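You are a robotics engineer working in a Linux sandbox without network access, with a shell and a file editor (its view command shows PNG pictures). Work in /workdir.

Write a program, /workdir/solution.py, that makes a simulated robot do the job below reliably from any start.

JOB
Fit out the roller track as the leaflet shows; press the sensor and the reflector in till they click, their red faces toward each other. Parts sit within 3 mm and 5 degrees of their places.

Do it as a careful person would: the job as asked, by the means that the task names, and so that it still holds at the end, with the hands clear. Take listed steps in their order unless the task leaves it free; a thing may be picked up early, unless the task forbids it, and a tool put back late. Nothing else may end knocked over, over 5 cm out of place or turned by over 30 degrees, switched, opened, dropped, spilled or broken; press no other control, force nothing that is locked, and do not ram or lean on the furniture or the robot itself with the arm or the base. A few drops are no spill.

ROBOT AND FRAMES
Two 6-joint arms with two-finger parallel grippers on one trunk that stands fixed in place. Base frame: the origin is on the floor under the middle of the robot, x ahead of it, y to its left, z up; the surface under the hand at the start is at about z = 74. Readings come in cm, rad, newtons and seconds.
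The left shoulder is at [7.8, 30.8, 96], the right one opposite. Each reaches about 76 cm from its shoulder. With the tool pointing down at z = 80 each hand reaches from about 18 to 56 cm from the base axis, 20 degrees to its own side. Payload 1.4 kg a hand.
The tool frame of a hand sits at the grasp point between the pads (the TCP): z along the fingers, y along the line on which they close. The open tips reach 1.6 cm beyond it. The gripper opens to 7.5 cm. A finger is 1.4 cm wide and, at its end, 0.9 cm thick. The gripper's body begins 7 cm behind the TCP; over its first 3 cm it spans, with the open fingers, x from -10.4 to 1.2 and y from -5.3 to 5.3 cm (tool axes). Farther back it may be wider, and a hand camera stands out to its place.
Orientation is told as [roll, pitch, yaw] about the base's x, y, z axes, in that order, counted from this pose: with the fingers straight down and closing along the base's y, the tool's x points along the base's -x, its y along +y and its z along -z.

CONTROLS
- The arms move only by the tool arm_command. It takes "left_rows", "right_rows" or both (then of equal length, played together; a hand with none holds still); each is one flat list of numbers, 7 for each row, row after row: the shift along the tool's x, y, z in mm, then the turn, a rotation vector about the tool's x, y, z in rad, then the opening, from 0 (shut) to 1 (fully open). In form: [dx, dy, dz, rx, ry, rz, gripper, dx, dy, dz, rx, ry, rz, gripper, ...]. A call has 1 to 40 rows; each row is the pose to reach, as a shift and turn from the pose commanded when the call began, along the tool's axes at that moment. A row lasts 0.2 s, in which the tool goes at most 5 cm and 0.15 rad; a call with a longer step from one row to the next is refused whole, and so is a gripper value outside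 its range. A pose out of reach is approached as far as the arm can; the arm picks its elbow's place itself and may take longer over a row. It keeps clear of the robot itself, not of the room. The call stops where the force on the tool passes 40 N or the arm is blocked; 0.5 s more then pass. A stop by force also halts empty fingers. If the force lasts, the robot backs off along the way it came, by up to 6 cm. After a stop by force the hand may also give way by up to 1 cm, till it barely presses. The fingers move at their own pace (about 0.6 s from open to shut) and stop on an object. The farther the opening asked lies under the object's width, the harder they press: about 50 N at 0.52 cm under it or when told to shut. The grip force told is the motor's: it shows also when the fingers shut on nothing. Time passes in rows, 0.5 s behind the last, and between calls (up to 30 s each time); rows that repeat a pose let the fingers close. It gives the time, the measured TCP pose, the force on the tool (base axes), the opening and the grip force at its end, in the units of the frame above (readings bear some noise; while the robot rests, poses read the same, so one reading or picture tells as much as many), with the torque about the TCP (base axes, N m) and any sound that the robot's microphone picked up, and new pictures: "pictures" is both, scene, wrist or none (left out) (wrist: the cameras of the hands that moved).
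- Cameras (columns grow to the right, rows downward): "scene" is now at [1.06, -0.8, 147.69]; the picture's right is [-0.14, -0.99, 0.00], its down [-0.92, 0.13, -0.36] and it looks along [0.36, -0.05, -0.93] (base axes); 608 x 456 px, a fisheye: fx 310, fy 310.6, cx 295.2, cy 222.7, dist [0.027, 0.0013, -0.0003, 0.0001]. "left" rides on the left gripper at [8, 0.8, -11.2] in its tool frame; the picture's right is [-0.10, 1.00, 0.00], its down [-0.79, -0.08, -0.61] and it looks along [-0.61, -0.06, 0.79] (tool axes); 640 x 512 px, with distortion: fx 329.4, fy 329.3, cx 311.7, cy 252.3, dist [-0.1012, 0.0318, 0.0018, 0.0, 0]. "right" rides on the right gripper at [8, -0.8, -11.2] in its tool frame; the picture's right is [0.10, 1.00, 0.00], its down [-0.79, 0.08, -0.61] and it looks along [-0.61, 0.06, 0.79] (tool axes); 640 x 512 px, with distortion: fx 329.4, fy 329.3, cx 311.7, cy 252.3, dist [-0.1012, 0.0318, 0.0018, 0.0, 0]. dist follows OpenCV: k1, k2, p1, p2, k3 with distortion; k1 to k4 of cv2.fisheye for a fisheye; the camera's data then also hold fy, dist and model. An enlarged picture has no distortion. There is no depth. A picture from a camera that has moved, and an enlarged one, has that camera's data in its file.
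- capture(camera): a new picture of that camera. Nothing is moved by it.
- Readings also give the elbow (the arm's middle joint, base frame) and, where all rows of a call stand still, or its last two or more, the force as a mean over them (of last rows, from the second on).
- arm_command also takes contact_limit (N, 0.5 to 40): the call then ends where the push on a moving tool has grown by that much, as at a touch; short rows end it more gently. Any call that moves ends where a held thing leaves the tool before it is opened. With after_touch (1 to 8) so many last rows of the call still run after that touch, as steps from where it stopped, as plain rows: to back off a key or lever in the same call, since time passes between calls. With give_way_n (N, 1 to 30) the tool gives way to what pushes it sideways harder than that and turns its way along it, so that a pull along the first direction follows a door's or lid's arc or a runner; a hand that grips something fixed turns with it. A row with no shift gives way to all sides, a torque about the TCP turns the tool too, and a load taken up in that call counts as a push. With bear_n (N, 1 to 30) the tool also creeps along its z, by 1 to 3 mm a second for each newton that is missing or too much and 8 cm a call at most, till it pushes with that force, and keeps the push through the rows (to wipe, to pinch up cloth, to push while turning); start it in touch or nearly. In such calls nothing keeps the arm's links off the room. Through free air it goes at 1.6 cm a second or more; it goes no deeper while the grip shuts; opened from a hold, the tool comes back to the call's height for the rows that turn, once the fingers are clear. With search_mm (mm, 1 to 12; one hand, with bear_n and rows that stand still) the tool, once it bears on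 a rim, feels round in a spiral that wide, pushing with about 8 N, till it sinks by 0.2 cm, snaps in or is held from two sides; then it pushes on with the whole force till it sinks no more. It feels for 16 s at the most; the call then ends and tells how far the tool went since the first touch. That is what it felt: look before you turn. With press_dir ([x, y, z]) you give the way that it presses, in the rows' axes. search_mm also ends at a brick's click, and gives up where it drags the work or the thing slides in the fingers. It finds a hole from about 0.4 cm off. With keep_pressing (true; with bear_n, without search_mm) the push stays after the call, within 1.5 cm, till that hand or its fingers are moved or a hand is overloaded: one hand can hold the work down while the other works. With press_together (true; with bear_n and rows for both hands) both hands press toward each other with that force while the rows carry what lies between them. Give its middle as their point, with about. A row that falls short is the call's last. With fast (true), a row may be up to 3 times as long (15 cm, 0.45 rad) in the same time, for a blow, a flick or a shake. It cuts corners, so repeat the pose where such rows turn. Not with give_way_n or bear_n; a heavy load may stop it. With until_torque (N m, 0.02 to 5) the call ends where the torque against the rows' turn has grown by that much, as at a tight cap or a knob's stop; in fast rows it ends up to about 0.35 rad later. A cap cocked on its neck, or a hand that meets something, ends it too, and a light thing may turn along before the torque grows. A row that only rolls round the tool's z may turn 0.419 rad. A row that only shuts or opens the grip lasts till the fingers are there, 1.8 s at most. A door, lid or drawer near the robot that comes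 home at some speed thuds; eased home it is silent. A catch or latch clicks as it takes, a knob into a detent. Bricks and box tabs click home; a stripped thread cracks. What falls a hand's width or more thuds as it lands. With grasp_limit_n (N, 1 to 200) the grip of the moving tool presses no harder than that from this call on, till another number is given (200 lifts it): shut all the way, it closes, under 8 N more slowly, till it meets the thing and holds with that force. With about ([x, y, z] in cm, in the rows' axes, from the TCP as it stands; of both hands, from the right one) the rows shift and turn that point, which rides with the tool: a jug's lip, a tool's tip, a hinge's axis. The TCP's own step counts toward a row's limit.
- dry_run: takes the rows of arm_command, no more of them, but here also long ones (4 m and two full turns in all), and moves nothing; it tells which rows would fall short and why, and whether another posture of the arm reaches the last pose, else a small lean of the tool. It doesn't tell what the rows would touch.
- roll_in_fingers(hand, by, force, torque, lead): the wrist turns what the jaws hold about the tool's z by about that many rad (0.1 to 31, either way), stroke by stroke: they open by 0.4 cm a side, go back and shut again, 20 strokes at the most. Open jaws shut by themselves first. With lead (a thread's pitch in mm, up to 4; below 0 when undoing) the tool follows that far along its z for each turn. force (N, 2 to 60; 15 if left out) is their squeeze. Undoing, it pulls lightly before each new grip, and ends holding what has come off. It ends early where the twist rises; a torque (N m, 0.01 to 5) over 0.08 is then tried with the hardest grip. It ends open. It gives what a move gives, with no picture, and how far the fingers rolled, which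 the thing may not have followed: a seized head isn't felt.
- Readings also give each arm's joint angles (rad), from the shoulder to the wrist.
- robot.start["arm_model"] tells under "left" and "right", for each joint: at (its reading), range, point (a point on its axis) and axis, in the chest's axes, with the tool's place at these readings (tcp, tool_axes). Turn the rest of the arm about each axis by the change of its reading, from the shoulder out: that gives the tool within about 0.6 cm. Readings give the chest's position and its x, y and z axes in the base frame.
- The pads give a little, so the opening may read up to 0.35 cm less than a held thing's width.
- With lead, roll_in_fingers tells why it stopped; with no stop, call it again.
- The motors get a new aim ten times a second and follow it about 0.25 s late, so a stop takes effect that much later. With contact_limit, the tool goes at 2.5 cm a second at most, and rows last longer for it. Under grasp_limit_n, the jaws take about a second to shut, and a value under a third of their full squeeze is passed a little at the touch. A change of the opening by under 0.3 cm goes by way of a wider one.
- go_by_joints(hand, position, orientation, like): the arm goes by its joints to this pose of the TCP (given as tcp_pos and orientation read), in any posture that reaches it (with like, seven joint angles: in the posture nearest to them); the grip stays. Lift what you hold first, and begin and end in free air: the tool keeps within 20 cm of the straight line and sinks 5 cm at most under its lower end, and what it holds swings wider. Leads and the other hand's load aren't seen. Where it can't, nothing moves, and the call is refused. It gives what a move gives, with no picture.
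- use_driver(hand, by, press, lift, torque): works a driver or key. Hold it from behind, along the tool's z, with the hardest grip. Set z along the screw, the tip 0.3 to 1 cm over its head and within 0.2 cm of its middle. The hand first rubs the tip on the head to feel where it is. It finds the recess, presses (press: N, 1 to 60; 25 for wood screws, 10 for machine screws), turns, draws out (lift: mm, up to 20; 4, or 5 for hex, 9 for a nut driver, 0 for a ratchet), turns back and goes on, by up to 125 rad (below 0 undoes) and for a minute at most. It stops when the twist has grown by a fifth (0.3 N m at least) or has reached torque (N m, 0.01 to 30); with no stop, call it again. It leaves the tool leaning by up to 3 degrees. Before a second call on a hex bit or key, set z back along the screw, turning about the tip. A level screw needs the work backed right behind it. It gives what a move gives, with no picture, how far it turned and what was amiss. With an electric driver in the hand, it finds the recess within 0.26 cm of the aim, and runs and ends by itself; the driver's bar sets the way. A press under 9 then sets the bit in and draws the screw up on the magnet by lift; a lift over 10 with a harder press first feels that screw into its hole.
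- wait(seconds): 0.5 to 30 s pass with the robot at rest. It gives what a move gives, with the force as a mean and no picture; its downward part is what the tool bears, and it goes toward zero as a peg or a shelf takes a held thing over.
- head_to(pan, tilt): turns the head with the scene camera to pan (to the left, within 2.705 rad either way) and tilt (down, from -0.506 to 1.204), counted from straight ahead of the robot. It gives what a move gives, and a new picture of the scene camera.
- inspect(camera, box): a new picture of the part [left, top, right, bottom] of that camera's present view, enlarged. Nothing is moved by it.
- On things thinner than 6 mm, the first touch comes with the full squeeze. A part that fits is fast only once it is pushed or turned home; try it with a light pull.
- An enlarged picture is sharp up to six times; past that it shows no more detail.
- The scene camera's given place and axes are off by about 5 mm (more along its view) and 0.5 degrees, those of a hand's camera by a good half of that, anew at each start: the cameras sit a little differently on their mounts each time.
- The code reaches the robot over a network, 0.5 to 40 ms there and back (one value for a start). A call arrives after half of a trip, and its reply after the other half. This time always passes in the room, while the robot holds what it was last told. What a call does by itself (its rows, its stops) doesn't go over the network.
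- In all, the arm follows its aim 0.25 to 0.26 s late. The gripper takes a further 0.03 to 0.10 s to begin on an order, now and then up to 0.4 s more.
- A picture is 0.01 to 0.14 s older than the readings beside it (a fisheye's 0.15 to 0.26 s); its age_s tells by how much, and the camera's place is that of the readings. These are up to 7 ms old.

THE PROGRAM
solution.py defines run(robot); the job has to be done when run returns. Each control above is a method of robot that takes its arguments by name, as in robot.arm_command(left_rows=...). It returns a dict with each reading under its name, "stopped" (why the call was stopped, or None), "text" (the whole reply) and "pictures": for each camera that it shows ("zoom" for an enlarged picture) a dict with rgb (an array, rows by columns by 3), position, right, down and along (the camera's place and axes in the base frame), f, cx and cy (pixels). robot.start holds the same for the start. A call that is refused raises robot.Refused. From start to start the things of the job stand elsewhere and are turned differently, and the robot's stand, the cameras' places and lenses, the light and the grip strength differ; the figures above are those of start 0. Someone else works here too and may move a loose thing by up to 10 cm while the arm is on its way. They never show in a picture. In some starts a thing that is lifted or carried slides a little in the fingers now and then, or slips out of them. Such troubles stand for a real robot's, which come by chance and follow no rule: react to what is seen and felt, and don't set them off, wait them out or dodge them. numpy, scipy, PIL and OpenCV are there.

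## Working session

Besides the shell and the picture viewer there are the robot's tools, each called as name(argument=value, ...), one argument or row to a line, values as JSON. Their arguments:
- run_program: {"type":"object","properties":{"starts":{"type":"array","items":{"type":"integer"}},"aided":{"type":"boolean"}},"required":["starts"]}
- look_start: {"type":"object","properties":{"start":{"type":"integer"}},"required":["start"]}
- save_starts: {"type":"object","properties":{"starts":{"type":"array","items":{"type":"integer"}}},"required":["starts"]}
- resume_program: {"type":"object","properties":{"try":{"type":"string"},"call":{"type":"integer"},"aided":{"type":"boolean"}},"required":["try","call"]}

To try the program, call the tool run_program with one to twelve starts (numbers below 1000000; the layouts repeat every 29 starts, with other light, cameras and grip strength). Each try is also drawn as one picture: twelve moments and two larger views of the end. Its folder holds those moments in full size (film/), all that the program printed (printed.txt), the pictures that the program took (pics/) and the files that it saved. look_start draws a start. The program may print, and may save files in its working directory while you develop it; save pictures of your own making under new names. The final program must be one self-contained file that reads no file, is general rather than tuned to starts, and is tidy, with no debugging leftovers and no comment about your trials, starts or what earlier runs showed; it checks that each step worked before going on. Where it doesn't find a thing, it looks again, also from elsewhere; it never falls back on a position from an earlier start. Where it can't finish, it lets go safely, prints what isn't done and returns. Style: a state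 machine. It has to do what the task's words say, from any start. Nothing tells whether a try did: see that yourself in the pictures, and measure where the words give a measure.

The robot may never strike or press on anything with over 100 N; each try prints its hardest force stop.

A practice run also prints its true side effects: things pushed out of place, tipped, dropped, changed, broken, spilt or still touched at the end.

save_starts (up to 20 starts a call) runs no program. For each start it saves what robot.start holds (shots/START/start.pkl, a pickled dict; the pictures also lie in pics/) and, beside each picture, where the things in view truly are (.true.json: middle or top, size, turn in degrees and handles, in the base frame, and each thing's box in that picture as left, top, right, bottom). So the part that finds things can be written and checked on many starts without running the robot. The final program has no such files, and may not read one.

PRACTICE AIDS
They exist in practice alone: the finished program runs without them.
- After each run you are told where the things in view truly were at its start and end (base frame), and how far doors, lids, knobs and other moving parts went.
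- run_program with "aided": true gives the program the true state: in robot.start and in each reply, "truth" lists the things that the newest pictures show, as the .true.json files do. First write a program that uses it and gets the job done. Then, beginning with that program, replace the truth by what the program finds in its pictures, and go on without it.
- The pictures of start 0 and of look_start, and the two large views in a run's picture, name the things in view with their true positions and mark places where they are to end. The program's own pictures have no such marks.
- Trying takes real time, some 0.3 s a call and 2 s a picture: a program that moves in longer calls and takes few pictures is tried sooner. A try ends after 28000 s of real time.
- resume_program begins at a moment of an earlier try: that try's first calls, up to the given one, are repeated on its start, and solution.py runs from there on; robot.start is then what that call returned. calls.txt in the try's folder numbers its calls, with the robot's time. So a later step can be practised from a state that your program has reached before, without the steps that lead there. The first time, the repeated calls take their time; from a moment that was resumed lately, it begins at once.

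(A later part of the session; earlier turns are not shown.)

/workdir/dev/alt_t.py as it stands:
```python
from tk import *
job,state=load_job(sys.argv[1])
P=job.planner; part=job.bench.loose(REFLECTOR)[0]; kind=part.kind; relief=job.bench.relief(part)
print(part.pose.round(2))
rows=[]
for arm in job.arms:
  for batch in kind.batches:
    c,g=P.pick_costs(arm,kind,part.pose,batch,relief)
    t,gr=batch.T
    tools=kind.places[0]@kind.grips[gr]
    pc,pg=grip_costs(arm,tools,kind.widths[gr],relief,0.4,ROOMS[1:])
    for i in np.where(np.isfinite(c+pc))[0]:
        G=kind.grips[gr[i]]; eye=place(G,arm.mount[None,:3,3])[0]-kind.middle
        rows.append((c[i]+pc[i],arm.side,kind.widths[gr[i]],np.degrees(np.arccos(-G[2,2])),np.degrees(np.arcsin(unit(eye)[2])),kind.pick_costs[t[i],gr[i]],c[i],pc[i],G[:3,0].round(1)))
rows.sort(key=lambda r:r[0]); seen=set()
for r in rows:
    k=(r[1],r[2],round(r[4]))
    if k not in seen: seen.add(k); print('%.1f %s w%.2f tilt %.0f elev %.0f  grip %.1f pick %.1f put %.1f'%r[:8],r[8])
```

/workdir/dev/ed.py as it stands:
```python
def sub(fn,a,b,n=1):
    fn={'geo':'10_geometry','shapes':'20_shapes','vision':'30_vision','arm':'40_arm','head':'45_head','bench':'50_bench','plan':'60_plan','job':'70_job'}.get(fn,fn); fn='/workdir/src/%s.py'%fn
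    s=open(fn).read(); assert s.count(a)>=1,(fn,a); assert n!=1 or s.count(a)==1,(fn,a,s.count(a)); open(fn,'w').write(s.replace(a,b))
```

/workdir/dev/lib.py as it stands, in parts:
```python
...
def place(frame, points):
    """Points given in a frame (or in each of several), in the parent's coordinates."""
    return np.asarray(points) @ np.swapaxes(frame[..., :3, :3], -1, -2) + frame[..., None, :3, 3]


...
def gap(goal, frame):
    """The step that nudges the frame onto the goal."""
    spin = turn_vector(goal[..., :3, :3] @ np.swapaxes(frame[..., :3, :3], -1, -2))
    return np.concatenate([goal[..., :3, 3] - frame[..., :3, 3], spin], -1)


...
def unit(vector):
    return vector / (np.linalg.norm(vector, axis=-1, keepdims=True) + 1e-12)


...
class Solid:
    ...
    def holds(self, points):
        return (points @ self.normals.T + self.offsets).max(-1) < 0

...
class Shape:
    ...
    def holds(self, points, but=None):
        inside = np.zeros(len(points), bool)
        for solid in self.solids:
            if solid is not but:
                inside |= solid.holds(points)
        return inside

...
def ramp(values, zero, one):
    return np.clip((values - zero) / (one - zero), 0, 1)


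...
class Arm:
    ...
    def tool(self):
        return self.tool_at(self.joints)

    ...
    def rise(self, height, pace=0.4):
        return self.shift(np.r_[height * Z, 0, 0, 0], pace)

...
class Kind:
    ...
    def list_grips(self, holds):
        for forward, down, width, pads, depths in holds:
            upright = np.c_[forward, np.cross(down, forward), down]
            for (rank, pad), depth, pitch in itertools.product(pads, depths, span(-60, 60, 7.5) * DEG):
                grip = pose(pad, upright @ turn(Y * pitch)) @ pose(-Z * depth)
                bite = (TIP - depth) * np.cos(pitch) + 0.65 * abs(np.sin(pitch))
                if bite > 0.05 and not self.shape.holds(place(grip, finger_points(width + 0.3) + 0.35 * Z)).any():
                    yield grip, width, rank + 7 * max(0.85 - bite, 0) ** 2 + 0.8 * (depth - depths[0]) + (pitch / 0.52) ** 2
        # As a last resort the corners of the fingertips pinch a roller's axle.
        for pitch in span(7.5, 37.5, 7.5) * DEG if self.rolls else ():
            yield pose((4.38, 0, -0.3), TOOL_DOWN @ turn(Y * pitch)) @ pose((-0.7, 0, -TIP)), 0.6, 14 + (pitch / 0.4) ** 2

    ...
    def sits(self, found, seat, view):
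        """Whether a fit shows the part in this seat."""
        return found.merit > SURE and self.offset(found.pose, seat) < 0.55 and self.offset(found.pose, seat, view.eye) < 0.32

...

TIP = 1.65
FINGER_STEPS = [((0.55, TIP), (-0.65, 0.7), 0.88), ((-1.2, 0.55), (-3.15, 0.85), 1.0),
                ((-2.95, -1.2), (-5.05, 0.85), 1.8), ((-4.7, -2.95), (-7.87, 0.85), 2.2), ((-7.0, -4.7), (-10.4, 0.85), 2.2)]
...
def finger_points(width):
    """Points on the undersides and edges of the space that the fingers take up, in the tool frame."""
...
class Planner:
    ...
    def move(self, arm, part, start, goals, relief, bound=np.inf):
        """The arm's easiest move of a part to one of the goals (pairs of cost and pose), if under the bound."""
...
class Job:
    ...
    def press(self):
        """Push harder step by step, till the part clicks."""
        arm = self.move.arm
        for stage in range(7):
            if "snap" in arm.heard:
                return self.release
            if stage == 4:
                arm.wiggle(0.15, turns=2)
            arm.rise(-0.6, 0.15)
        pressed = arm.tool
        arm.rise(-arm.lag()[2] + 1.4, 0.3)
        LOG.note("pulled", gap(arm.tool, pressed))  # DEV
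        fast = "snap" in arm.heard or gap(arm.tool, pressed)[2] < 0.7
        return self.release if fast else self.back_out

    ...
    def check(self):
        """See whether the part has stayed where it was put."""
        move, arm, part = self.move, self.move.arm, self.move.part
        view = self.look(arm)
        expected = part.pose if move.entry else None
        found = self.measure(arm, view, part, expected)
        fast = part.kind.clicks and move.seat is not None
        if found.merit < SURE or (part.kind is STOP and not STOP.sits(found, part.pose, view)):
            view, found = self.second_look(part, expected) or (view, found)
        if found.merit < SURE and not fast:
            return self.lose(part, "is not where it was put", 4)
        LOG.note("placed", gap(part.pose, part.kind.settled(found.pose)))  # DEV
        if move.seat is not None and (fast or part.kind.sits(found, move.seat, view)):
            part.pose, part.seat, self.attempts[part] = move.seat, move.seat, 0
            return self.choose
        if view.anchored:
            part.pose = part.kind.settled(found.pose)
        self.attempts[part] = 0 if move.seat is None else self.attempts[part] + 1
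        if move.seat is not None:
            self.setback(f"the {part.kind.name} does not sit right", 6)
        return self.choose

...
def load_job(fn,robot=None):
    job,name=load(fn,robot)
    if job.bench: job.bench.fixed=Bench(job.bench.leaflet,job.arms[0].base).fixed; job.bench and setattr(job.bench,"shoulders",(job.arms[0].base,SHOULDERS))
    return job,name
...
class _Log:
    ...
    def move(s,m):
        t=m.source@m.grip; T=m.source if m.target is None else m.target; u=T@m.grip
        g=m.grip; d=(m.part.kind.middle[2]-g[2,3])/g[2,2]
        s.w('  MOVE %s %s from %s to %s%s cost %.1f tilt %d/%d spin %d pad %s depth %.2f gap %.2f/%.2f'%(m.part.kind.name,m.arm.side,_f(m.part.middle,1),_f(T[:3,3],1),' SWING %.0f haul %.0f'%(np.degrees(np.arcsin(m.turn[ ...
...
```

```bash
cd /workdir/dev && python alt_t.py ../runs/046_start44/dbg/s0648_choose.pkl; python alt_t.py $(ls ../runs/046_start44/dbg/s*_choose.pkl | tail -4 | head -1); ls ../runs/046_start44/dbg/s*_choose.pkl | tail -5; grep MOVE ../runs/046_start44/log.txt | tail -4
```

```text
[[ -1.     0.    -0.     1.47]
 [ -0.    -1.     0.   -38.44]
 [ -0.     0.     1.     1.92]
 [  0.     0.     0.     1.  ]]
4.6 right w1.05 tilt 52 elev 9  grip 3.1 pick 3.7 put 0.9 [ 0.  -0.6 -0.8]
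5.1 right w1.05 tilt 52 elev 7  grip 3.3 pick 4.0 put 1.1 [ 0.  -0.6 -0.8]
5.3 right w1.05 tilt 60 elev 1  grip 2.5 pick 5.1 put 0.2 [ 0.  -0.5 -0.9]
5.3 right w1.05 tilt 53 elev 8  grip 3.8 pick 4.5 put 0.9 [ 0.  -0.6 -0.8]
5.5 right w1.05 tilt 60 elev 2  grip 2.6 pick 5.3 put 0.2 [ 0.  -0.5 -0.9]
5.5 right w1.05 tilt 52 elev 10  grip 3.8 pick 4.5 put 1.0 [ 0.  -0.6 -0.8]
6.0 right w1.05 tilt 45 elev 15  grip 3.0 pick 3.0 put 2.9 [ 0.  -0.7 -0.7]
6.5 right w1.05 tilt 45 elev 14  grip 2.6 pick 2.6 put 3.9 [ 0.  -0.7 -0.7]
6.6 right w1.05 tilt 45 elev 16  grip 3.3 pick 3.3 put 3.3 [ 0.  -0.7 -0.7]
6.7 right w1.05 tilt 60 elev -1  grip 2.9 pick 6.2 put 0.5 [ 0.  -0.5 -0.9]
7.0 right w1.05 tilt 45 elev 17  grip 3.6 pick 3.6 put 3.4 [ 0.  -0.7 -0.7]
7.1 right w1.05 tilt 60 elev 3  grip 4.1 pick 6.9 put 0.2 [ 0.  -0.5 -0.9]
7.3 right w1.05 tilt 53 elev 11  grip 5.5 pick 6.2 put 1.1 [ 0.  -0.6 -0.8]
7.4 right w1.05 tilt 30 elev 84  grip 4.5 pick 4.5 put 2.9 [0.  0.9 0.5]
7.6 right w1.05 tilt 45 elev 18  grip 4.0 pick 4.0 put 3.6 [ 0.  -0.7 -0.7]
7.7 right w1.05 tilt 30 elev 87  grip 2.7 pick 2.7 put 5.0 [0.  0.9 0.5]
7.8 right w1.05 tilt 30 elev 86  grip 1.8 pick 1.8 put 6.1 [0.  0.9 0.5]
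7.8 right w1.05 tilt 60 elev 0  grip 4.7 pick 7.7 put 0.1 [ 0.  -0.5 -0.9]
8.1 right w1.05 tilt 45 elev 13  grip 4.4 pick 4.5 put 3.5 [ 0.  -0.7 -0.7]
8.4 right w1.05 tilt 38 elev 80  grip 5.1 pick 5.1 put 3.3 [0.  0.8 0.6]
8.4 right w1.05 tilt 38 elev 81  grip 5.1 pick 5.1 put 3.4 [0.  0.8 0.6]
8.6 right w1.05 tilt 45 elev 73  grip 5.6 pick 5.8 put 2.8 [0.  0.7 0.7]
8.6 right w1.05 tilt 53 elev 12  grip 6.6 pick 7.4 put 1.2 [ 0.  -0.6 -0.8]
8.8 right w1.05 tilt 38 elev 83  grip 3.3 pick 3.3 put 5.4 [0.  0.8 0.6]
8.9 right w1.05 tilt 30 elev 85  grip 5.8 pick 5.8 put 3.1 [0.  0.9 0.5]
9.1 right w1.05 tilt 52 elev 6  grip 2.7 pick 3.4 put 5.8 [ 0.  -0.6 -0.8]
9.1 right w1.05 tilt 45 elev 74  grip 4.8 pick 4.9 put 4.2 [0.  0.7 0.7]
9.2 right w1.05 tilt 60 elev 4  grip 6.3 pick 9.0 put 0.2 [ 0.  -0.5 -0.9]
9.2 right w1.05 tilt 45 elev 77  grip 4.8 pick 4.9 put 4.3 [0.  0.7 0.7]
9.5 right w1.05 tilt 38 elev 82  grip 4.7 pick 4.7 put 4.8 [0.  0.8 0.6]
9.6 right w1.05 tilt 45 elev 76  grip 5.2 pick 5.3 put 4.3 [0.  0.7 0.7]
9.8 right w1.05 tilt 45 elev 75  grip 5.4 pick 5.5 put 4.3 [0.  0.7 0.7]
9.9 right w1.05 tilt 45 elev 19  grip 5.8 pick 5.8 put 4.2 [ 0.  -0.7 -0.7]
11.0 right w1.05 tilt 45 elev 20  grip 6.6 pick 6.6 put 4.3 [ 0.  -0.7 -0.7]
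11.2 right w1.05 tilt 45 elev 78  grip 3.9 pick 3.9 put 7.3 [0.  0.7 0.7]
11.8 right w1.05 tilt 53 elev 70  grip 6.6 pick 7.7 put 4.1 [0.  0.6 0.8]
12.5 right w1.05 tilt 60 elev -2  grip 4.1 pick 7.1 put 5.5 [ 0.  -0.5 -0.9]
12.6 right w1.05 tilt 53 elev 67  grip 8.4 pick 10.0 put 2.6 [0.  0.6 0.8]
13.7 right w1.05 tilt 53 elev 68  grip 6.6 pick 9.6 put 4.1 [0.  0.6 0.8]
25.6 right w1.05 tilt 53 elev 66  grip 7.4 pick 21.6 put 4.1 [0.  0.6 0.8]
26.4 right w1.05 tilt 53 elev 69  grip 5.6 pick 19.3 put 7.1 [0.  0.6 0.8]
[[ -0.97  -0.23   0.    20.64]
 [  0.23  -0.97   0.   -44.3 ]
 [  0.     0.     1.     0.95]
 [  0.     0.     0.     1.  ]]
../runs/046_start44/dbg/s0576_choose.pkl
../runs/046_start44/dbg/s0611_choose.pkl
../runs/046_start44/dbg/s0648_choose.pkl
../runs/046_start44/dbg/s0838_choose.pkl
../runs/046_start44/dbg/s0848_choose.pkl
  MOVE end stop right from [10.4 -38.7 4.9] to [0.0 -14.3 5.8] cost 0.8 tilt 22/22 spin 0 pad [0.1 0.0] depth 0.22 gap 1.30/0.80
  MOVE sensor right from [-10.0 -45.2 2.6] to [-7.4 -10.7 6.2] cost 0.2 tilt 7/7 spin 0 pad [0.0 0.0] depth 0.96 gap 1.30/0.80
  MOVE reflector right from [20.6 -44.3 2.9] to [1.3 -38.5 1.8] ASIDE cost 5.7 tilt 44/45 spin 0 pad [-0.6 0.0] depth 1.11 gap 1.30/1.30
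  MOVE reflector right from [1.5 -38.4 3.8] to [7.4 -10.7 6.2] cost 4.6 tilt 52/52 spin 0 pad [0.0 1.3] depth 2.50 gap 1.30/1.30
```

```bash
cd /workdir/dev && ls ../runs | tr '\n' ' ' | cut -c1-1500; ls ../runs/046_start44/dbg | grep -v '^f' | sed 's/s[0-9]*_//' | sort | uniq -c; cat > held_t.py <<'E'
from tk import *
for f in sorted(glob.glob('/workdir/runs/0[34]*/dbg/s*_release.pkl')):
    try: job,state=load_job(f)
    except Exception as e: continue
    m=job.move
    if not m.part.kind.clicks or m.seat is None: continue
    a=m.arm; eye=(a.tool@a.mount)[:3,3]; s=unit(eye-m.seat[:3,3]-2*Z); h=unit(s*(1,1,0))
    ea,eb=gap(a.tool@m.gripped,m.seat),gap(a.tool@a.held,m.seat)
    print(f.split('/')[3],m.part.kind.name[:6],'w%.1f elev %3.0f'%(m.width,np.degrees(np.arcsin(s[2]))),'gripped h %5.2f z %5.2f | held h %5.2f z %5.2f'%(ea[:3]@h,ea[2],eb[:3]@h,eb[2]), 'snap' in a.heard)
E
python held_t.py
```

```text
002_start1 003_start1 004_start1 005_start1 006_start1 007_start3 008_start1 009_start3 010_start3 011_start0 012_start0 012_start1 012_start2 012_start3 012_start4 012_start5 012_start6 012_start7 013_start10 013_start11 013_start12 013_start13 013_start14 013_start8 013_start9 014_start1 015_start1 016_start1 017_start4 018_start4 019_start4 020_start4 020_start6 021_start1 021_start10 021_start5 021_start8 022_start1 023_start10 023_start5 024_start1 024_start12 024_start8 024_start9 025_start8 026_start8 027_start0 027_start11 027_start13 027_start14 027_start3 027_start7 028_start4 028_start9 029_start2 029_start34 029_start43 029_start6 029_start7 029_start8 030_start29 030_start30 030_start32 030_start33 030_start38 030_start39 030_start40 030_start41 030_start42 030_start60 030_start65 030_start66 031_start39 031_start41 032_start41 032_start42 033_start58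 033_start59 033_start61 033_start62 033_start63 033_start64 033_start67 033_start68 033_start69 033_start70 033_start71 033_start72 034_start88 034_start95 035_start95 036_start124 036_start153 036_start89 036_start91 036_start95 036_start98 037_start15 037_start16 037_start17 037_start18 037_start19 037_start20 037_start21 037_start22 037_start23 037_start24 037_start25 037_start26 038_start15 038_start18 038_start27 038_start28 039_start18 039_start27 039_start47 039_start56 040_start15 041_start44 041_start45 041_start46 041_start48 041_start49 041_start50 041_start51 041_start52 041_start53 041_start54 041_start
     19 align.pkl
     16 approach.pkl
      6 back_out.pkl
      4 calibrate.pkl
      1 calls.pkl
     14 carry.pkl
     13 check.pkl
     20 choose.pkl
      1 find_track.pkl
      1 finish.pkl
     16 grasp.pkl
      2 haul.pkl
     19 insert.pkl
      4 look_around.pkl
      1 press.pkl
      1 recover.pkl
     13 release.pkl
      4 survey.pkl
      3 verify.pkl
030_start29 sensor w1.9 elev  56 gripped h -0.06 z  0.01 | held h -0.06 z  0.03 True
030_start29 reflec w1.1 elev  36 gripped h -0.11 z  0.02 | held h  0.04 z  0.07 True
030_start30 sensor w1.9 elev  49 gripped h -0.16 z -0.07 | held h -0.05 z  0.04 True
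030_start30 reflec w3.0 elev  33 gripped h -0.16 z  0.06 | held h -0.00 z  0.12 True
030_start32 sensor w1.9 elev  48 gripped h -0.10 z -0.06 | held h -0.05 z  0.03 True
030_start32 reflec w3.0 elev  55 gripped h -0.03 z -0.06 | held h -0.03 z  0.10 True
030_start33 sensor w1.9 elev  22 gripped h -0.07 z -0.02 | held h -0.03 z  0.07 True
030_start33 reflec w3.0 elev  36 gripped h -0.09 z  0.09 | held h -0.12 z  0.07 True
030_start38 sensor w1.9 elev  55 gripped h -0.18 z -0.20 | held h -0.14 z -0.11 True
030_start38 reflec w3.0 elev  41 gripped h -0.15 z  0.05 | held h -0.11 z  0.02 True
030_start39 sensor w1.9 elev  71 gripped h -0.00 z -0.09 | held h -0.01 z -0.11 True
030_start39 reflec w3.0 elev  40 gripped h -0.03 z -0.04 | held h -0.04 z  0.01 True
030_start40 sensor w1.9 elev  39 gripped h  0.05 z -0.03 | held h  0.04 z  0.07 True
030_start40 reflec w3.0 elev  32 gripped h -0.14 z  0.01 | held h  0.01 z  0.12 True
030_start41 sensor w1.9 elev  72 gripped h  0.00 z -0.02 | held h  0.00 z -0.06 True
030_start41 reflec w3.0 elev  49 gripped h  0.02 z  0.05 | held h -0.02 z  0.10 True
030_start42 sensor w1.9 elev  56 gripped h -0.04 z  0.07 | held h -0.08 z  0.02 True
030_start42 reflec w3.0 elev  34 gripped h -0.03 z  0.10 | held h -0.07 z  0.11 True
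030_start60 sensor w1.9 elev  47 gripped h -0.15 z  0.28 | held h -0.01 z  0.02 True
030_start60 reflec w1.1 elev  21 gripped h  0.00 z  0.02 | held h  0.04 z  0.06 True
030_start65 sensor w1.9 elev  55 gripped h -0.01 z -0.19 | held h -0.09 z  0.05 True
030_start65 reflec w3.0 elev  41 gripped h -0.04 z  0.02 | held h -0.06 z  0.05 True
030_start66 sensor w1.9 elev  56 gripped h -0.13 z  0.03 | held h -0.09 z -0.02 True
030_start66 reflec w1.1 elev  33 gripped h -0.32 z -0.23 | held h  0.01 z  0.08 True
033_start58 sensor w1.9 elev  54 gripped h -0.06 z  0.03 | held h -0.11 z -0.03 True
033_start58 reflec w1.1 elev  33 gripped h -0.01 z  0.03 | held h  0.00 z  0.06 True
033_start59 sensor w1.9 elev  49 gripped h -0.22 z -0.15 | held h -0.10 z -0.09 True
033_start59 reflec w3.0 elev  34 gripped h -0.08 z  0.02 | held h -0.03 z  0.10 True
033_start61 sensor w1.9 elev  48 gripped h -0.01 z -0.08 | held h -0.07 z  0.00 True
033_start61 reflec w3.0 elev  55 gripped h -0.05 z  0.07 | held h -0.02 z  0.06 True
033_start62 sensor w1.9 elev  34 gripped h -0.12 z -0.02 | held h -0.07 z  0.11 True
033_start62 reflec w3.0 elev  36 gripped h -0.10 z  0.05 | held h -0.04 z  0.04 True
033_start63 sensor w1.9 elev  64 gripped h -0.24 z -0.22 | held h -0.08 z -0.03 True
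033_start63 reflec w3.0 elev  50 gripped h -0.16 z  0.06 | held h -0.11 z  0.09 True
033_start64 sensor w1.9 elev  70 gripped h  0.05 z  0.04 | held h -0.05 z -0.01 True
033_start64 reflec w1.1 elev  57 gripped h -0.15 z -0.04 | held h -0.10 z -0.09 True
033_start67 sensor w1.9 elev  56 gripped h -0.11 z -0.11 | held h -0.09 z  0.01 True
033_start67 reflec w3.0 elev  41 gripped h -0.17 z  0.03 | held h -0.12 z  0.01 True
033_start68 sensor w1.9 elev  71 gripped h  0.04 z -0.03 | held h  0.17 z  0.02 True
033_start68 reflec w3.0 elev  42 gripped h -0.16 z  0.04 | held h -0.11 z  0.04 True
033_start69 sensor w1.9 elev  34 gripped h -0.11 z  0.07 | held h -0.03 z  0.05 True
033_start69 reflec w3.0 elev  33 gripped h -0.04 z  0.08 | held h -0.06 z  0.09 True
033_start70 sensor w1.9 elev  71 gripped h -0.12 z -0.30 | held h -0.00 z -0.10 True
033_start70 reflec w3.0 elev  47 gripped h  0.03 z  0.03 | held h -0.03 z  0.06 True
033_start71 sensor w1.9 elev  55 gripped h  0.04 z -0.01 | held h -0.08 z  0.00 True
033_start71 reflec w3.0 elev  32 gripped h  0.06 z  0.10 | held h -0.05 z  0.10 True
033_start72 sensor w1.9 elev  57 gripped h -0.10 z -0.01 | held h -0.09 z -0.05 True
033_start72 reflec w3.0 elev  42 gripped h -0.16 z -0.01 | held h -0.02 z -0.02 True
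035_start95 sensor w1.9 elev  57 gripped h -0.19 z  0.02 | held h -0.06 z  0.03 True
035_start95 reflec w1.1 elev  34 gripped h -0.40 z -0.19 | held h -0.06 z  0.09 True
036_start124 sensor w1.9 elev  56 gripped h -0.09 z  0.03 | held h -0.07 z  0.00 True
036_start124 reflec w1.1 elev  34 gripped h -0.12 z  0.09 | held h -0.11 z  0.08 True
036_start153 sensor w1.9 elev  57 gripped h -0.21 z  0.00 | held h -0.12 z -0.09 True
036_start153 reflec w1.1 elev  34 gripped h -0.33 z -0.19 | held h -0.03 z  0.08 True
036_start89 sensor w1.9 elev  42 gripped h  0.05 z -0.00 | held h  0.11 z  0.03 True
036_start89 reflec w1.1 elev  20 gripped h -0.12 z -0.01 | held h  0.03 z  0.09 True
036_start91 sensor w1.9 elev  34 gripped h -0.05 z -0.13 | held h -0.01 z  0.08 True
036_start91 reflec w3.0 elev  37 gripped h -0.09 z  0.11 | held h -0.06 z  0.07 True
036_start95 sensor w1.9 elev  57 gripped h -0.09 z  0.06 | held h -0.12 z  0.06 True
036_start95 reflec w1.1 elev  35 gripped h -0.37 z -0.27 | held h -0.05 z  0.03 True
036_start98 sensor w1.9 elev  42 gripped h -0.12 z  0.03 | held h -0.02 z  0.05 True
036_start98 reflec w3.0 elev  34 gripped h  0.16 z  0.01 | held h -0.03 z  0.04 True
038_start28 sensor w1.9 elev  56 gripped h -0.17 z  0.01 | held h -0.05 z  0.06 True
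038_start28 reflec w3.0 elev  42 gripped h -0.21 z -0.00 | held h -0.07 z  0.02 True
039_start18 sensor w1.9 elev  55 gripped h -0.07 z -0.18 | held h -0.07 z -0.03 True
039_start18 reflec w3.0 elev  30 gripped h -0.00 z  0.11 | held h  0.02 z  0.09 True
039_start27 sensor w1.9 elev  64 gripped h -0.24 z -0.23 | held h -0.08 z -0.02 True
039_start27 reflec w3.0 elev  49 gripped h -0.13 z -0.03 | held h -0.11 z -0.04 True
039_start47 sensor w1.9 elev  57 gripped h -0.15 z -0.16 | held h -0.08 z  0.00 True
039_start47 reflec w3.0 elev  30 gripped h -0.14 z  0.06 | held h -0.06 z  0.05 True
039_start56 sensor w1.9 elev  64 gripped h -0.21 z -0.22 | held h -0.10 z -0.09 True
039_start56 reflec w3.0 elev  49 gripped h -0.04 z  0.03 | held h -0.10 z  0.01 True
041_start44 sensor w1.9 elev  51 gripped h -0.14 z  0.38 | held h  0.03 z  0.12 True
041_start45 sensor w1.9 elev  63 gripped h -0.09 z -0.01 | held h  0.02 z  0.04 True
041_start45 reflec w3.0 elev  40 gripped h  0.11 z  0.01 | held h  0.03 z  0.08 True
041_start46 sensor w1.9 elev  65 gripped h -0.05 z  0.23 | held h -0.02 z  0.24 True
041_start46 reflec w3.0 elev  42 gripped h -0.04 z  0.15 | held h  0.05 z  0.13 True
041_start50 sensor w1.9 elev  64 gripped h -0.10 z -0.10 | held h -0.10 z  0.15 True
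041_start51 sensor w1.9 elev  65 gripped h -0.10 z -0.12 | held h -0.03 z -0.01 True
041_start51 reflec w1.1 elev  13 gripped h -0.19 z -0.01 | held h -0.23 z -0.01 True
041_start52 sensor w1.9 elev  66 gripped h -0.02 z  0.21 | held h -0.05 z  0.17 True
041_start52 reflec w3.0 elev  42 gripped h -0.11 z  0.03 | held h -0.11 z  0.01 True
041_start53 sensor w1.9 elev  65 gripped h -0.07 z  0.03 | held h -0.06 z  0.09 True
041_start53 reflec w3.0 elev  48 gripped h  0.07 z  0.06 | held h -0.01 z  0.06 True
041_start55 sensor w1.9 elev  72 gripped h  0.15 z  0.03 | held h  0.07 z  0.10 True
041_start55 reflec w1.1 elev  58 gripped h -0.19 z -0.05 | held h -0.03 z -0.01 True
041_start76 sensor w1.9 elev  56 gripped h -0.13 z -0.26 | held h -0.09 z -0.05 True
041_start76 reflec w3.0 elev  30 gripped h  0.10 z  0.17 | held h -0.01 z  0.08 True
046_start15 sensor w1.9 elev  50 gripped h -0.17 z -0.06 | held h -0.04 z  0.05 True
046_start15 reflec w1.1 elev   6 gripped h -0.35 z -0.04 | held h -0.42 z  0.03 True
046_start31 sensor w1.9 elev  44 gripped h -0.19 z  0.09 | held h -0.11 z  0.00 True
046_start31 reflec w1.1 elev  20 gripped h -0.03 z -0.01 | held h  0.04 z  0.05 True
046_start35 sensor w1.9 elev  68 gripped h -0.22 z  0.24 | held h  0.01 z  0.15 True
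046_start35 reflec w1.1 elev  49 gripped h -0.14 z -0.04 | held h -0.10 z -0.04 True
046_start36 sensor w1.9 elev  42 gripped h -0.31 z -0.20 | held h -0.07 z  0.01 True
046_start36 reflec w3.0 elev  41 gripped h  0.05 z -0.00 | held h -0.06 z  0.07 True
046_start37 sensor w1.9 elev  59 gripped h -0.08 z  0.45 | held h  0.02 z  0.33 True
046_start37 reflec w1.1 elev  34 gripped h -0.23 z -0.26 | held h -0.00 z  0.04 True
046_start44 sensor w1.9 elev  51 gripped h -0.18 z  0.06 | held h -0.05 z  0.06 True
046_start44 reflec w1.1 elev   1 gripped h  0.52 z  0.46 | held h  0.10 z  0.59 False
046_start48 sensor w1.9 elev  43 gripped h -0.04 z  0.01 | held h -0.05 z  0.01 True
046_start48 reflec w3.0 elev  29 gripped h -0.34 z -0.09 | held h -0.07 z  0.08 True
046_start49 sensor w1.9 elev  42 gripped h  0.26 z  0.08 | held h  0.04 z  0.05 True
046_start49 reflec w3.0 elev  48 gripped h -0.09 z -0.20 | held h -0.07 z -0.01 True
046_start50 sensor w1.9 elev  55 gripped h  0.06 z -0.02 | held h -0.12 z -0.03 True
046_start50 reflec w1.1 elev  31 gripped h -0.18 z -0.30 | held h  0.05 z  0.07 True
046_start54 sensor w1.9 elev  62 gripped h -0.11 z -0.25 | held h -0.03 z  0.10 True
046_start54 reflec w1.1 elev  33 gripped h -0.24 z -0.09 | held h  0.03 z  0.09 True
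046_start57 sensor w1.9 elev  55 gripped h -0.13 z  0.10 | held h -0.10 z -0.01 True
046_start57 reflec w3.0 elev  41 gripped h -0.08 z  0.02 | held h -0.09 z  0.01 True
046_start85 sensor w1.9 elev  63 gripped h -0.16 z -0.24 | held h -0.08 z -0.09 True
046_start85 reflec w3.0 elev  49 gripped h -0.08 z  0.04 | held h -0.05 z  0.05 True
```

```bash
cd /workdir/dev && python - <<'E'
from ed import sub
sub('bench','''                bite = (TIP - depth) * np.cos(pitch) + 0.65 * abs(np.sin(pitch))
                if bite > 0.05 and not self.shape.holds(place(grip, finger_points(width + 0.3) + 0.35 * Z)).any():
                    yield grip, width, rank + 7 * max(0.85 - bite, 0) ** 2 + 0.8 * (depth - depths[0]) + (pitch / 0.52) ** 2
''','''                bite = (TIP - depth) * np.cos(pitch) + 0.65 * abs(np.sin(pitch))
                # Seen level and edge-on, the reflector's distance is hard to judge.
                edge_on = (self.clicks and width < 1.5) * ramp(abs(unit(place(grip, HAND_EYE)[0] - self.middle)[2]), 0.35, 0.14)
                if bite > 0.05 and not self.shape.holds(place(grip, finger_points(width + 0.3) + 0.35 * Z)).any():
                    yield grip, width, rank + 7 * max(0.85 - bite, 0) ** 2 + 0.8 * (depth - depths[0]) + (pitch / 0.52) ** 2 + 8 * edge_on
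''')
sub('bench','TIP = 1.65\n','TIP, HAND_EYE = 1.65, np.array([[8.0, 0.0, -11.2]])\n')
sub('job','''        """Push harder step by step, till the part clicks."""''','''        """Push harder step by step, till the part clicks. If it does not, try it with a light pull."""''')
sub('job','''        arm.rise(-arm.lag()[2] + 1.4, 0.3)
''','''        arm.rise(-arm.lag()[2] + 2.2, 0.3)
''')
sub('job','''gap(arm.tool, pressed)[2] < 0.7''','''gap(arm.tool, pressed)[2] < 0.6''')
sub('job','''        fast = part.kind.clicks and move.seat is not None
        if found.merit < SURE or (part.kind is STOP and not STOP.sits(found, part.pose, view)):
''','''        fast = part.kind.clicks and move.seat is not None and "snap" in arm.heard
        doubtful = part.kind in (STOP, REFLECTOR) and not part.kind.sits(found, part.pose, view)
        if not fast and (found.merit < SURE or doubtful):
''')
E
cd .. && grep -n "" runs/046_start85/log.txt | sed -n 495,790p | grep -v "  c[0-9]" | cut -c1-150
```

```text
498:== align call 319 t 606 real 885
499:  f113 locate e0.73 p1.00 s0.39 at[-0.33 0.05 0.06][0.1 0.4 -0.0] sd[0.005 0.006 0.008]
500:  f114 held steel roller e0.74 p0.88 s0.73 at[0.54 9.14 8.03][-0.4 -1.5 0.2] sd[0.012 0.012 0.052]
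501:  # align [-0.51 0.16 -1.32][0.0 1.5 -0.2]
505:  f115 locate e0.72 p1.00 s0.36 at[0.03 -0.01 0.03][-0.0 -0.0 0.1] sd[0.004 0.006 0.009]
506:  f116 held steel roller e0.71 p0.89 s0.73 at[0.11 9.30 6.74][-0.1 -0.3 -0.2] sd[0.012 0.012 0.053]
507:  # align [-0.11 0.00 -0.82][0.0 0.3 0.2]
511:  # at entry [0.01 -0.04 -0.10][0.3 -0.1 0.2]
512:== insert call 327 t 618 real 898
517:  # inserted [-0.04 0.01 -1.09][-0.2 0.0 -0.3]
522:  # inserted [-0.06 -0.07 -1.06][-0.1 0.3 -0.1]
527:  # inserted [-0.01 -0.02 -1.08][-0.1 0.2 0.2]
528:  f117 locate e0.71 p1.00 s0.32 at[-0.00 0.02 -0.03][-0.1 0.0 0.0] sd[0.005 0.006 0.009]
529:  f118 held steel roller e0.75 p0.88 s0.73 at[0.02 9.29 5.59][-0.2 -0.2 -0.1] sd[0.012 0.012 0.050]
530:  # seen [-0.02 0.01 -1.12][0.2 0.2 0.1]
531:== back_out call 340 t 650 real 919
533:  # SETBACK the steel roller did not go in
534:== align call 341 t 653 real 921
535:  f119 locate e0.73 p1.00 s0.36 at[0.10 0.03 0.06][0.1 -0.0 0.1] sd[0.005 0.006 0.009]
536:  f120 held steel roller e0.74 p0.89 s0.73 at[-0.24 9.38 7.22][0.1 1.2 -0.1] sd[0.010 0.012 0.051]
537:  # align [0.22 -0.08 -0.49][0.0 -1.2 0.1]
543:  f121 locate e0.72 p1.00 s0.36 at[-0.07 -0.02 -0.04][-0.0 0.0 -0.1] sd[0.004 0.006 0.009]
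544:  f122 held steel roller e0.70 p0.90 s0.73 at[0.11 9.27 6.83][-0.2 -0.8 0.3] sd[0.013 0.012 0.053]
545:  # align [-0.09 0.03 -0.92][-0.0 0.8 -0.3]
551:  # at entry [0.14 -0.04 0.04][0.0 -0.3 -0.1]
552:== insert call 353 t 670 real 936
556:  # inserted [0.06 -0.03 -1.16][-0.1 -0.3 -0.1]
561:  # inserted [-0.18 0.01 -1.05][0.1 0.5 0.2]
566:  # inserted [-0.15 0.10 -1.00][0.1 0.7 -0.1]
567:  f123 locate e0.71 p1.00 s0.33 at[0.00 -0.04 -0.04][-0.1 0.0 0.0] sd[0.004 0.006 0.009]
568:  f124 held steel roller e0.74 p0.90 s0.73 at[0.16 9.24 5.52][-0.3 -0.7 0.1] sd[0.012 0.012 0.050]
569:  # seen [-0.16 0.06 -1.05][0.3 0.7 -0.1]
570:== back_out call 365 t 701 real 956
572:  # SETBACK the steel roller did not go in
573:== align call 366 t 704 real 958
574:  f125 locate e0.72 p1.00 s0.37 at[0.03 0.01 0.07][0.1 -0.0 -0.0] sd[0.005 0.006 0.009]
575:  f126 held steel roller e0.74 p0.90 s0.73 at[-0.25 9.38 7.14][0.2 1.5 0.1] sd[0.011 0.012 0.052]
576:  # align [0.07 -0.08 -0.41][-0.0 -1.5 -0.1]
582:  f127 locate e0.72 p1.00 s0.35 at[-0.10 -0.07 -0.04][-0.0 0.1 -0.2] sd[0.005 0.006 0.009]
583:  f128 held steel roller e0.70 p0.90 s0.72 at[-0.02 9.32 6.66][0.2 -0.4 0.3] sd[0.012 0.013 0.054]
584:  # align [-0.13 -0.02 -0.75][-0.0 0.4 -0.3]
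589:  # at entry [0.12 -0.02 0.09][-0.1 -0.3 0.0]
590:== insert call 377 t 720 real 972
594:  # inserted [0.15 0.01 -1.17][-0.1 -0.4 0.1]
600:  # inserted [-0.31 0.07 -0.94][0.0 0.6 -0.2]
605:  # inserted [-0.22 0.02 -0.98][-0.1 0.6 -0.0]
606:  f129 locate e0.69 p1.00 s0.32 at[0.01 0.06 -0.00][-0.1 0.1 0.2] sd[0.005 0.006 0.009]
607:  f130 held steel roller e0.71 p0.89 s0.72 at[0.10 9.22 5.47][0.6 -0.3 -0.3] sd[0.014 0.012 0.055]
608:  # seen [-0.10 0.08 -1.00][-0.6 0.3 0.3]
609:== back_out call 390 t 752 real 996
611:  # SETBACK the steel roller did not go in
612:== align call 391 t 755 real 997
613:  f131 locate e0.73 p1.00 s0.35 at[0.12 0.05 0.06][0.0 -0.1 0.1] sd[0.005 0.006 0.009]
614:  f132 held steel roller e0.72 p0.89 s0.72 at[-0.37 9.27 7.11][1.1 2.3 -0.1] sd[0.011 0.013 0.054]
615:  # align [0.47 0.03 -0.38][-0.0 -2.3 0.1]
621:  f133 locate e0.71 p1.00 s0.35 at[-0.09 -0.04 -0.06][0.1 -0.0 -0.2] sd[0.005 0.006 0.009]
622:  f134 held steel roller e0.66 p0.86 s0.72 at[0.27 9.29 6.71][0.8 -0.1 0.2] sd[0.014 0.013 0.058]
623:  # align [-0.12 0.01 -0.79][-0.0 0.1 -0.2]
628:  # at entry [-0.06 -0.01 0.00][-0.0 0.2 0.0]
629:== insert call 402 t 772 real 1012
634:  # inserted [-0.01 -0.00 -0.95][-0.1 -0.1 -0.0]
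639:  # inserted [-0.03 -0.02 -0.93][-0.1 -0.0 0.0]
644:  # inserted [-0.01 0.01 -0.91][-0.1 0.2 0.2]
645:  f135 locate e0.70 p1.00 s0.32 at[0.01 -0.01 -0.04][-0.1 -0.0 0.0] sd[0.005 0.006 0.009]
646:  f136 held steel roller e0.71 p0.91 s0.72 at[0.16 9.30 5.42][1.1 -0.5 -0.3] sd[0.013 0.012 0.053]
647:  # seen [-0.16 0.00 -0.95][-1.1 0.5 0.3]
648:== back_out call 415 t 804 real 1033
650:  # SETBACK the steel roller did not go in
651:== align call 416 t 807 real 1035
652:  f137 locate e0.72 p1.00 s0.36 at[0.04 0.02 0.09][-0.0 -0.1 0.1] sd[0.005 0.006 0.009]
653:  f138 held steel roller e0.67 p0.90 s0.72 at[0.06 9.33 7.08][1.3 0.8 -0.3] sd[0.013 0.013 0.057]
654:  # align [-0.08 -0.03 -0.35][-0.0 -0.8 0.3]
660:  f139 locate e0.72 p1.00 s0.35 at[-0.04 -0.01 -0.07][0.2 0.1 -0.1] sd[0.005 0.006 0.009]
661:  f140 held steel roller e0.66 p0.90 s0.72 at[-0.05 9.34 6.71][1.2 -0.2 0.3] sd[0.014 0.013 0.057]
662:  # align [0.05 -0.05 -0.79][-0.0 0.2 -0.3]
667:  # at entry [-0.05 0.04 0.00][-0.1 -0.1 -0.2]
668:== insert call 427 t 823 real 1047
673:  # inserted [-0.03 -0.11 -0.95][-0.1 -0.0 -0.0]
678:  # inserted [-0.05 -0.03 -0.93][-0.0 0.6 -0.1]
683:  # inserted [-0.07 -0.04 -0.91][-0.0 0.6 0.1]
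684:  f141 locate e0.69 p1.00 s0.32 at[0.02 0.04 -0.01][-0.1 0.0 0.0] sd[0.005 0.006 0.010]
685:  f142 held steel roller e0.70 p0.87 s0.72 at[0.07 9.29 5.39][1.5 -0.8 -0.1] sd[0.014 0.012 0.055]
686:  # seen [-0.07 0.01 -0.92][-1.5 0.8 0.1]
687:== back_out call 440 t 855 real 1065
689:  # SETBACK the steel roller did not go in
690:== align call 441 t 858 real 1066
691:  f143 locate e0.73 p1.00 s0.36 at[0.07 0.01 0.10][-0.1 -0.0 0.2] sd[0.005 0.006 0.010]
692:  f144 held steel roller e0.72 p0.91 s0.72 at[-0.26 9.40 7.21][1.9 1.2 -0.1] sd[0.011 0.012 0.054]
693:  # align [-0.06 -0.10 -0.48][0.0 -1.2 0.1]
699:  f145 locate e0.72 p1.00 s0.35 at[-0.12 -0.07 -0.10][0.2 0.1 -0.3] sd[0.005 0.006 0.009]
700:  f146 held steel roller e0.68 p0.90 s0.72 at[-0.20 9.34 6.81][1.5 -0.6 0.4] sd[0.014 0.012 0.056]
701:  # align [-0.08 -0.04 -0.90][-0.0 0.6 -0.4]
706:  # at entry [0.09 -0.00 -0.03][-0.1 -0.0 0.1]
707:== insert call 452 t 874 real 1080
712:  # inserted [-0.00 -0.05 -1.20][0.0 -0.2 -0.0]
717:  # inserted [-0.01 -0.08 -1.11][0.1 -0.2 -0.1]
722:  # inserted [0.02 -0.06 -1.13][-0.0 0.2 -0.0]
723:  f147 locate e0.69 p1.00 s0.32 at[0.05 0.04 0.00][-0.2 -0.1 0.1] sd[0.005 0.006 0.010]
724:  f148 held steel roller e0.74 p0.90 s0.68 at[-0.33 9.30 5.57][1.8 1.2 -0.1] sd[0.015 0.012 0.060]
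725:  # seen [0.33 -0.00 -1.10][-1.8 -1.2 0.1]
726:== back_out call 465 t 906 real 1100
728:  # SETBACK the steel roller did not go in
729:== align call 466 t 909 real 1102
730:  f149 locate e0.73 p1.00 s0.36 at[-0.02 -0.01 0.07][0.1 0.0 -0.0] sd[0.005 0.006 0.009]
731:  f150 held steel roller e0.69 p0.92 s0.71 at[-0.43 9.34 7.08][1.7 1.4 -0.1] sd[0.013 0.013 0.059]
732:  # align [0.70 -0.04 -0.35][0.0 -1.4 0.1]
738:  f151 locate e0.71 p1.00 s0.35 at[0.04 0.07 -0.04][0.1 -0.0 0.1] sd[0.005 0.006 0.009]
739:  f152 held steel roller e0.67 p0.89 s0.71 at[0.28 9.34 6.68][1.7 0.1 -0.2] sd[0.016 0.013 0.060]
740:  # align [0.01 -0.04 -0.75][0.0 -0.1 0.2]
745:  # at entry [0.06 -0.07 0.11][-0.2 -0.1 0.1]
746:== insert call 477 t 926 real 1116
752:  # inserted [0.06 -0.03 -0.74][0.1 -0.2 -0.1]
757:  # inserted [0.03 0.08 -0.74][-0.1 -0.1 0.0]
762:  # inserted [0.05 -0.01 -0.72][-0.1 -0.0 -0.0]
763:  f153 locate e0.69 p1.00 s0.32 at[0.08 -0.04 -0.04][-0.0 -0.1 -0.0] sd[0.005 0.006 0.010]
764:  f154 held steel roller e0.70 p0.91 s0.70 at[0.18 9.35 5.22][2.1 -0.2 0.1] sd[0.016 0.013 0.058]
765:  # seen [-0.18 -0.05 -0.75][-2.1 0.2 -0.1]
766:== release call 491 t 960 real 1136
770:== check call 494 t 966 real 1139
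771:  f155 locate e0.77 p1.00 s0.47 at[-0.06 0.08 0.08][0.0 0.1 0.1] sd[0.005 0.006 0.009]
772:  f156 part steel roller e0.71 p0.99 s0.88 at[0.12 9.36 4.48][0.0 -0.0 -0.0] sd[0.018 0.011 0.055]
773:  # placed [-0.12 -0.06 -0.01][0.0 0.0 0.0]
774:== choose call 495 t 966 real 1141
775:== verify call 495 t 966 real 1141
777:  f157 verify steel roller e0.81 p0.95 s0.70 at[0.07 -10.77 4.47][0.1 0.7 -0.1] sd[0.066 0.011 0.132]
778:  f158 verify brake roller e0.81 p0.91 s0.66 at[-0.02 -6.75 4.42][-0.1 0.9 -0.1] sd[0.066 0.011 0.132]
779:  f159 verify steel roller e0.82 p0.98 s0.71 at[0.12 9.36 4.51][-0.1 0.9 0.2] sd[0.064 0.034 0.128]
780:  f160 verify steel roller e0.82 p0.99 s0.70 at[0.10 13.26 4.49][-0.0 0.9 0.2] sd[0.063 0.040 0.126]
781:  f161 verify steel roller e0.82 p0.96 s0.69 at[0.05 -2.74 4.46][0.0 0.7 -0.0] sd[0.065 0.015 0.131]
782:  f162 verify steel roller e0.82 p0.98 s0.73 at[0.14 1.33 4.50][0.2 0.8 0.2] sd[0.065 0.021 0.130]
783:  f163 verify brake roller e0.79 p0.95 s0.72 at[0.10 5.26 4.45][0.0 1.1 0.1] sd[0.065 0.028 0.130]
784:== choose call 505 t 972 real 1153
785:  MOVE side guide right from [4.4 -27.7 1.1] to [5.2 1.3 6.4] cost 6.6 tilt 9/7 spin 0 pad [0.0 -4.2] depth 1.20 gap 0.25/1.30
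786:== approach call 505 t 972 real 1153
788:  f164 locate e0.74 p1.00 s0.30 at[-0.14 -0.08 -0.24][-0.3 0.2 0.1] sd[0.019 0.008 0.028]
789:  f165 part side guide e0.87 p0.96 s0.87 at[4.37 -27.67 0.90][-0.0 0.0 90.1] sd[0.028 0.010 0.049]
790:  f166 part end stop e0.69 p0.91 s1.00 at[10.48 -38.80 3.27][-0.3 -0.4 0.5] sd[0.071 0.046 0.062]
```

```bash
cd /workdir && grep -n "" runs/046_start85/log.txt | sed -n 455,498p | cut -c1-170; cd dev; python show.py 046_start85 112 118 154 -s500
```

```text
455:  c294 l n3  at[0.65 1.34 5.79] lag[0.12 -0.04 -0.36] w2.03 F[-0 -1 6] 
456:  # inserted [-0.05 -0.04 -0.10][0.0 -0.2 -0.0]
457:  # inserted [-0.05 -0.04 -0.10][0.0 -0.2 -0.0]
458:  # inserted [-0.05 -0.04 -0.10][0.0 -0.2 -0.0]
459:  c295 l n6  at[0.62 1.23 5.72] lag[0.12 0.04 -0.60] w2.03 F[1 0 3] 
460:  c296 l n5  at[0.66 1.28 5.71] lag[0.07 0.03 -0.87] w2.03 F[-1 0 7] 
461:  f105 locate e0.74 p1.00 s0.23 at[-0.00 -0.04 -0.05][0.1 -0.1 -0.1] sd[0.009 0.007 0.007]
462:  f106 held steel roller e0.80 p0.96 s0.41 at[0.08 1.33 4.56][-0.1 0.1 0.0] sd[0.074 0.012 0.051]
463:  # seen [-0.08 -0.03 -0.09][0.1 -0.1 -0.0]
464:== release call 297 t 552 real 800
465:  c298 l n3  at[0.67 1.33 5.79] lag[0.01 0.01 -0.21] w2.03 F[-2 1 1] 
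466:  c299 l n4  at[0.66 1.31 5.78] lag[0.02 0.03 -0.20] w3.21 F[-1 0 -1] 
467:  c300 l n13  at[0.57 1.45 10.78] lag[0.11 -0.12 0.30] w3.21 F[-0 1 -1] 
468:== check call 300 t 558 real 802
469:  f107 locate e0.72 p1.00 s0.31 at[-0.02 -0.02 0.06][-0.1 0.2 -0.1] sd[0.009 0.006 0.008]
470:  f108 part steel roller e0.79 p1.00 s0.71 at[0.10 1.32 4.58][0.0 0.5 0.1] sd[0.081 0.009 0.089]
471:  # placed [-0.10 -0.02 -0.11][0.0 -0.5 -0.1]
472:== choose call 301 t 558 real 805
473:  MOVE steel roller left from [-12.6 35.1 1.1] to [0.0 9.3 4.5] cost 13.3 tilt 16/15 spin -6 pad [0.0 0.0] depth 1.40 gap 0.80/0.12
474:== approach call 301 t 558 real 846
475:  c302 l n16  at[-12.54 36.91 11.11] lag[0.13 -0.21 -0.25] w3.80 F[-2 -4 -0] 
476:  c303 l n3  at[-13.69 35.59 9.47] lag[0.00 -0.16 -0.10] w3.80 F[2 2 0] 
477:  f109 locate e0.71 p1.00 s0.19 at[0.20 -0.21 0.55][-0.8 -0.1 0.1] sd[0.035 0.008 0.089]
478:  f110 part steel roller e0.69 p0.92 s1.00 at[-12.65 35.12 1.04][0.1 -0.1 93.7] sd[0.015 0.014 0.048]
479:== grasp call 304 t 574 real 860
480:  c305 l n6  at[-13.39 35.54 5.41] lag[0.18 -0.26 -0.15] w3.80 F[-1 2 1] 
481:  f111 locate e0.72 p1.00 s0.15 at[-0.17 -0.24 0.06][-0.2 -0.0 -0.3] sd[0.039 0.008 0.085]
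482:  f112 part steel roller e0.74 p0.95 s1.00 at[-12.64 35.13 1.06][0.1 -0.1 93.8] sd[0.012 0.013 0.040]
483:  c307 l n6  at[-13.23 35.37 4.88] lag[0.21 -0.08 -0.15] w3.80 F[-2 -2 2] 
484:  c308 l n6  at[-13.06 35.38 4.19] lag[0.17 -0.03 -0.05] w3.80 F[-1 -0 1] 
485:  c309 l n6  at[-12.93 35.37 3.67] lag[0.12 0.03 -0.13] w3.80 F[-2 -1 2] 
486:  c310 l n6  at[-12.97 35.47 3.46] lag[0.16 -0.02 -0.22] w3.80 F[-0 -1 2] 
487:  c311 l n6  at[-12.89 35.50 3.14] lag[0.12 -0.05 -0.19] w3.80 F[0 -0 1] 
488:  c312 l n6  at[-12.84 35.53 2.83] lag[0.09 -0.10 -0.19] w3.80 F[-1 0 0] 
489:  c313 l n6  at[-12.82 35.52 2.59] lag[0.08 -0.13 -0.24] w3.80 F[-1 -2 2] 
490:  c314 l n4  at[-12.74 35.52 2.28] lag[-0.00 -0.16 -0.12] w3.80 F[-1 -0 2] 
491:  # at grip [-0.10 -0.05 0.12][-0.1 0.1 -0.1]
492:  c315 l n4  at[-12.72 35.53 2.29] lag[-0.02 -0.17 -0.12] w2.03 F[-1 0 0] 
493:== carry call 315 t 597 real 879
494:  c316 l n7  at[-12.83 35.43 4.54] lag[0.09 -0.06 0.13] w2.03 F[-1 -0 0] 
495:  c317 l n3  at[-12.64 36.81 6.01] lag[-0.00 0.08 0.16] w2.03 F[1 0 -3] 
496:  c318 l n21  at[0.48 9.21 12.07] lag[-0.06 0.09 -0.02] w2.03 F[-5 2 -2] 
497:  c319 l n4  at[0.62 9.19 9.24] lag[-0.20 0.11 -0.19] w2.03 F[-0 -1 0] 
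498:== align call 319 t 606 real 885
```

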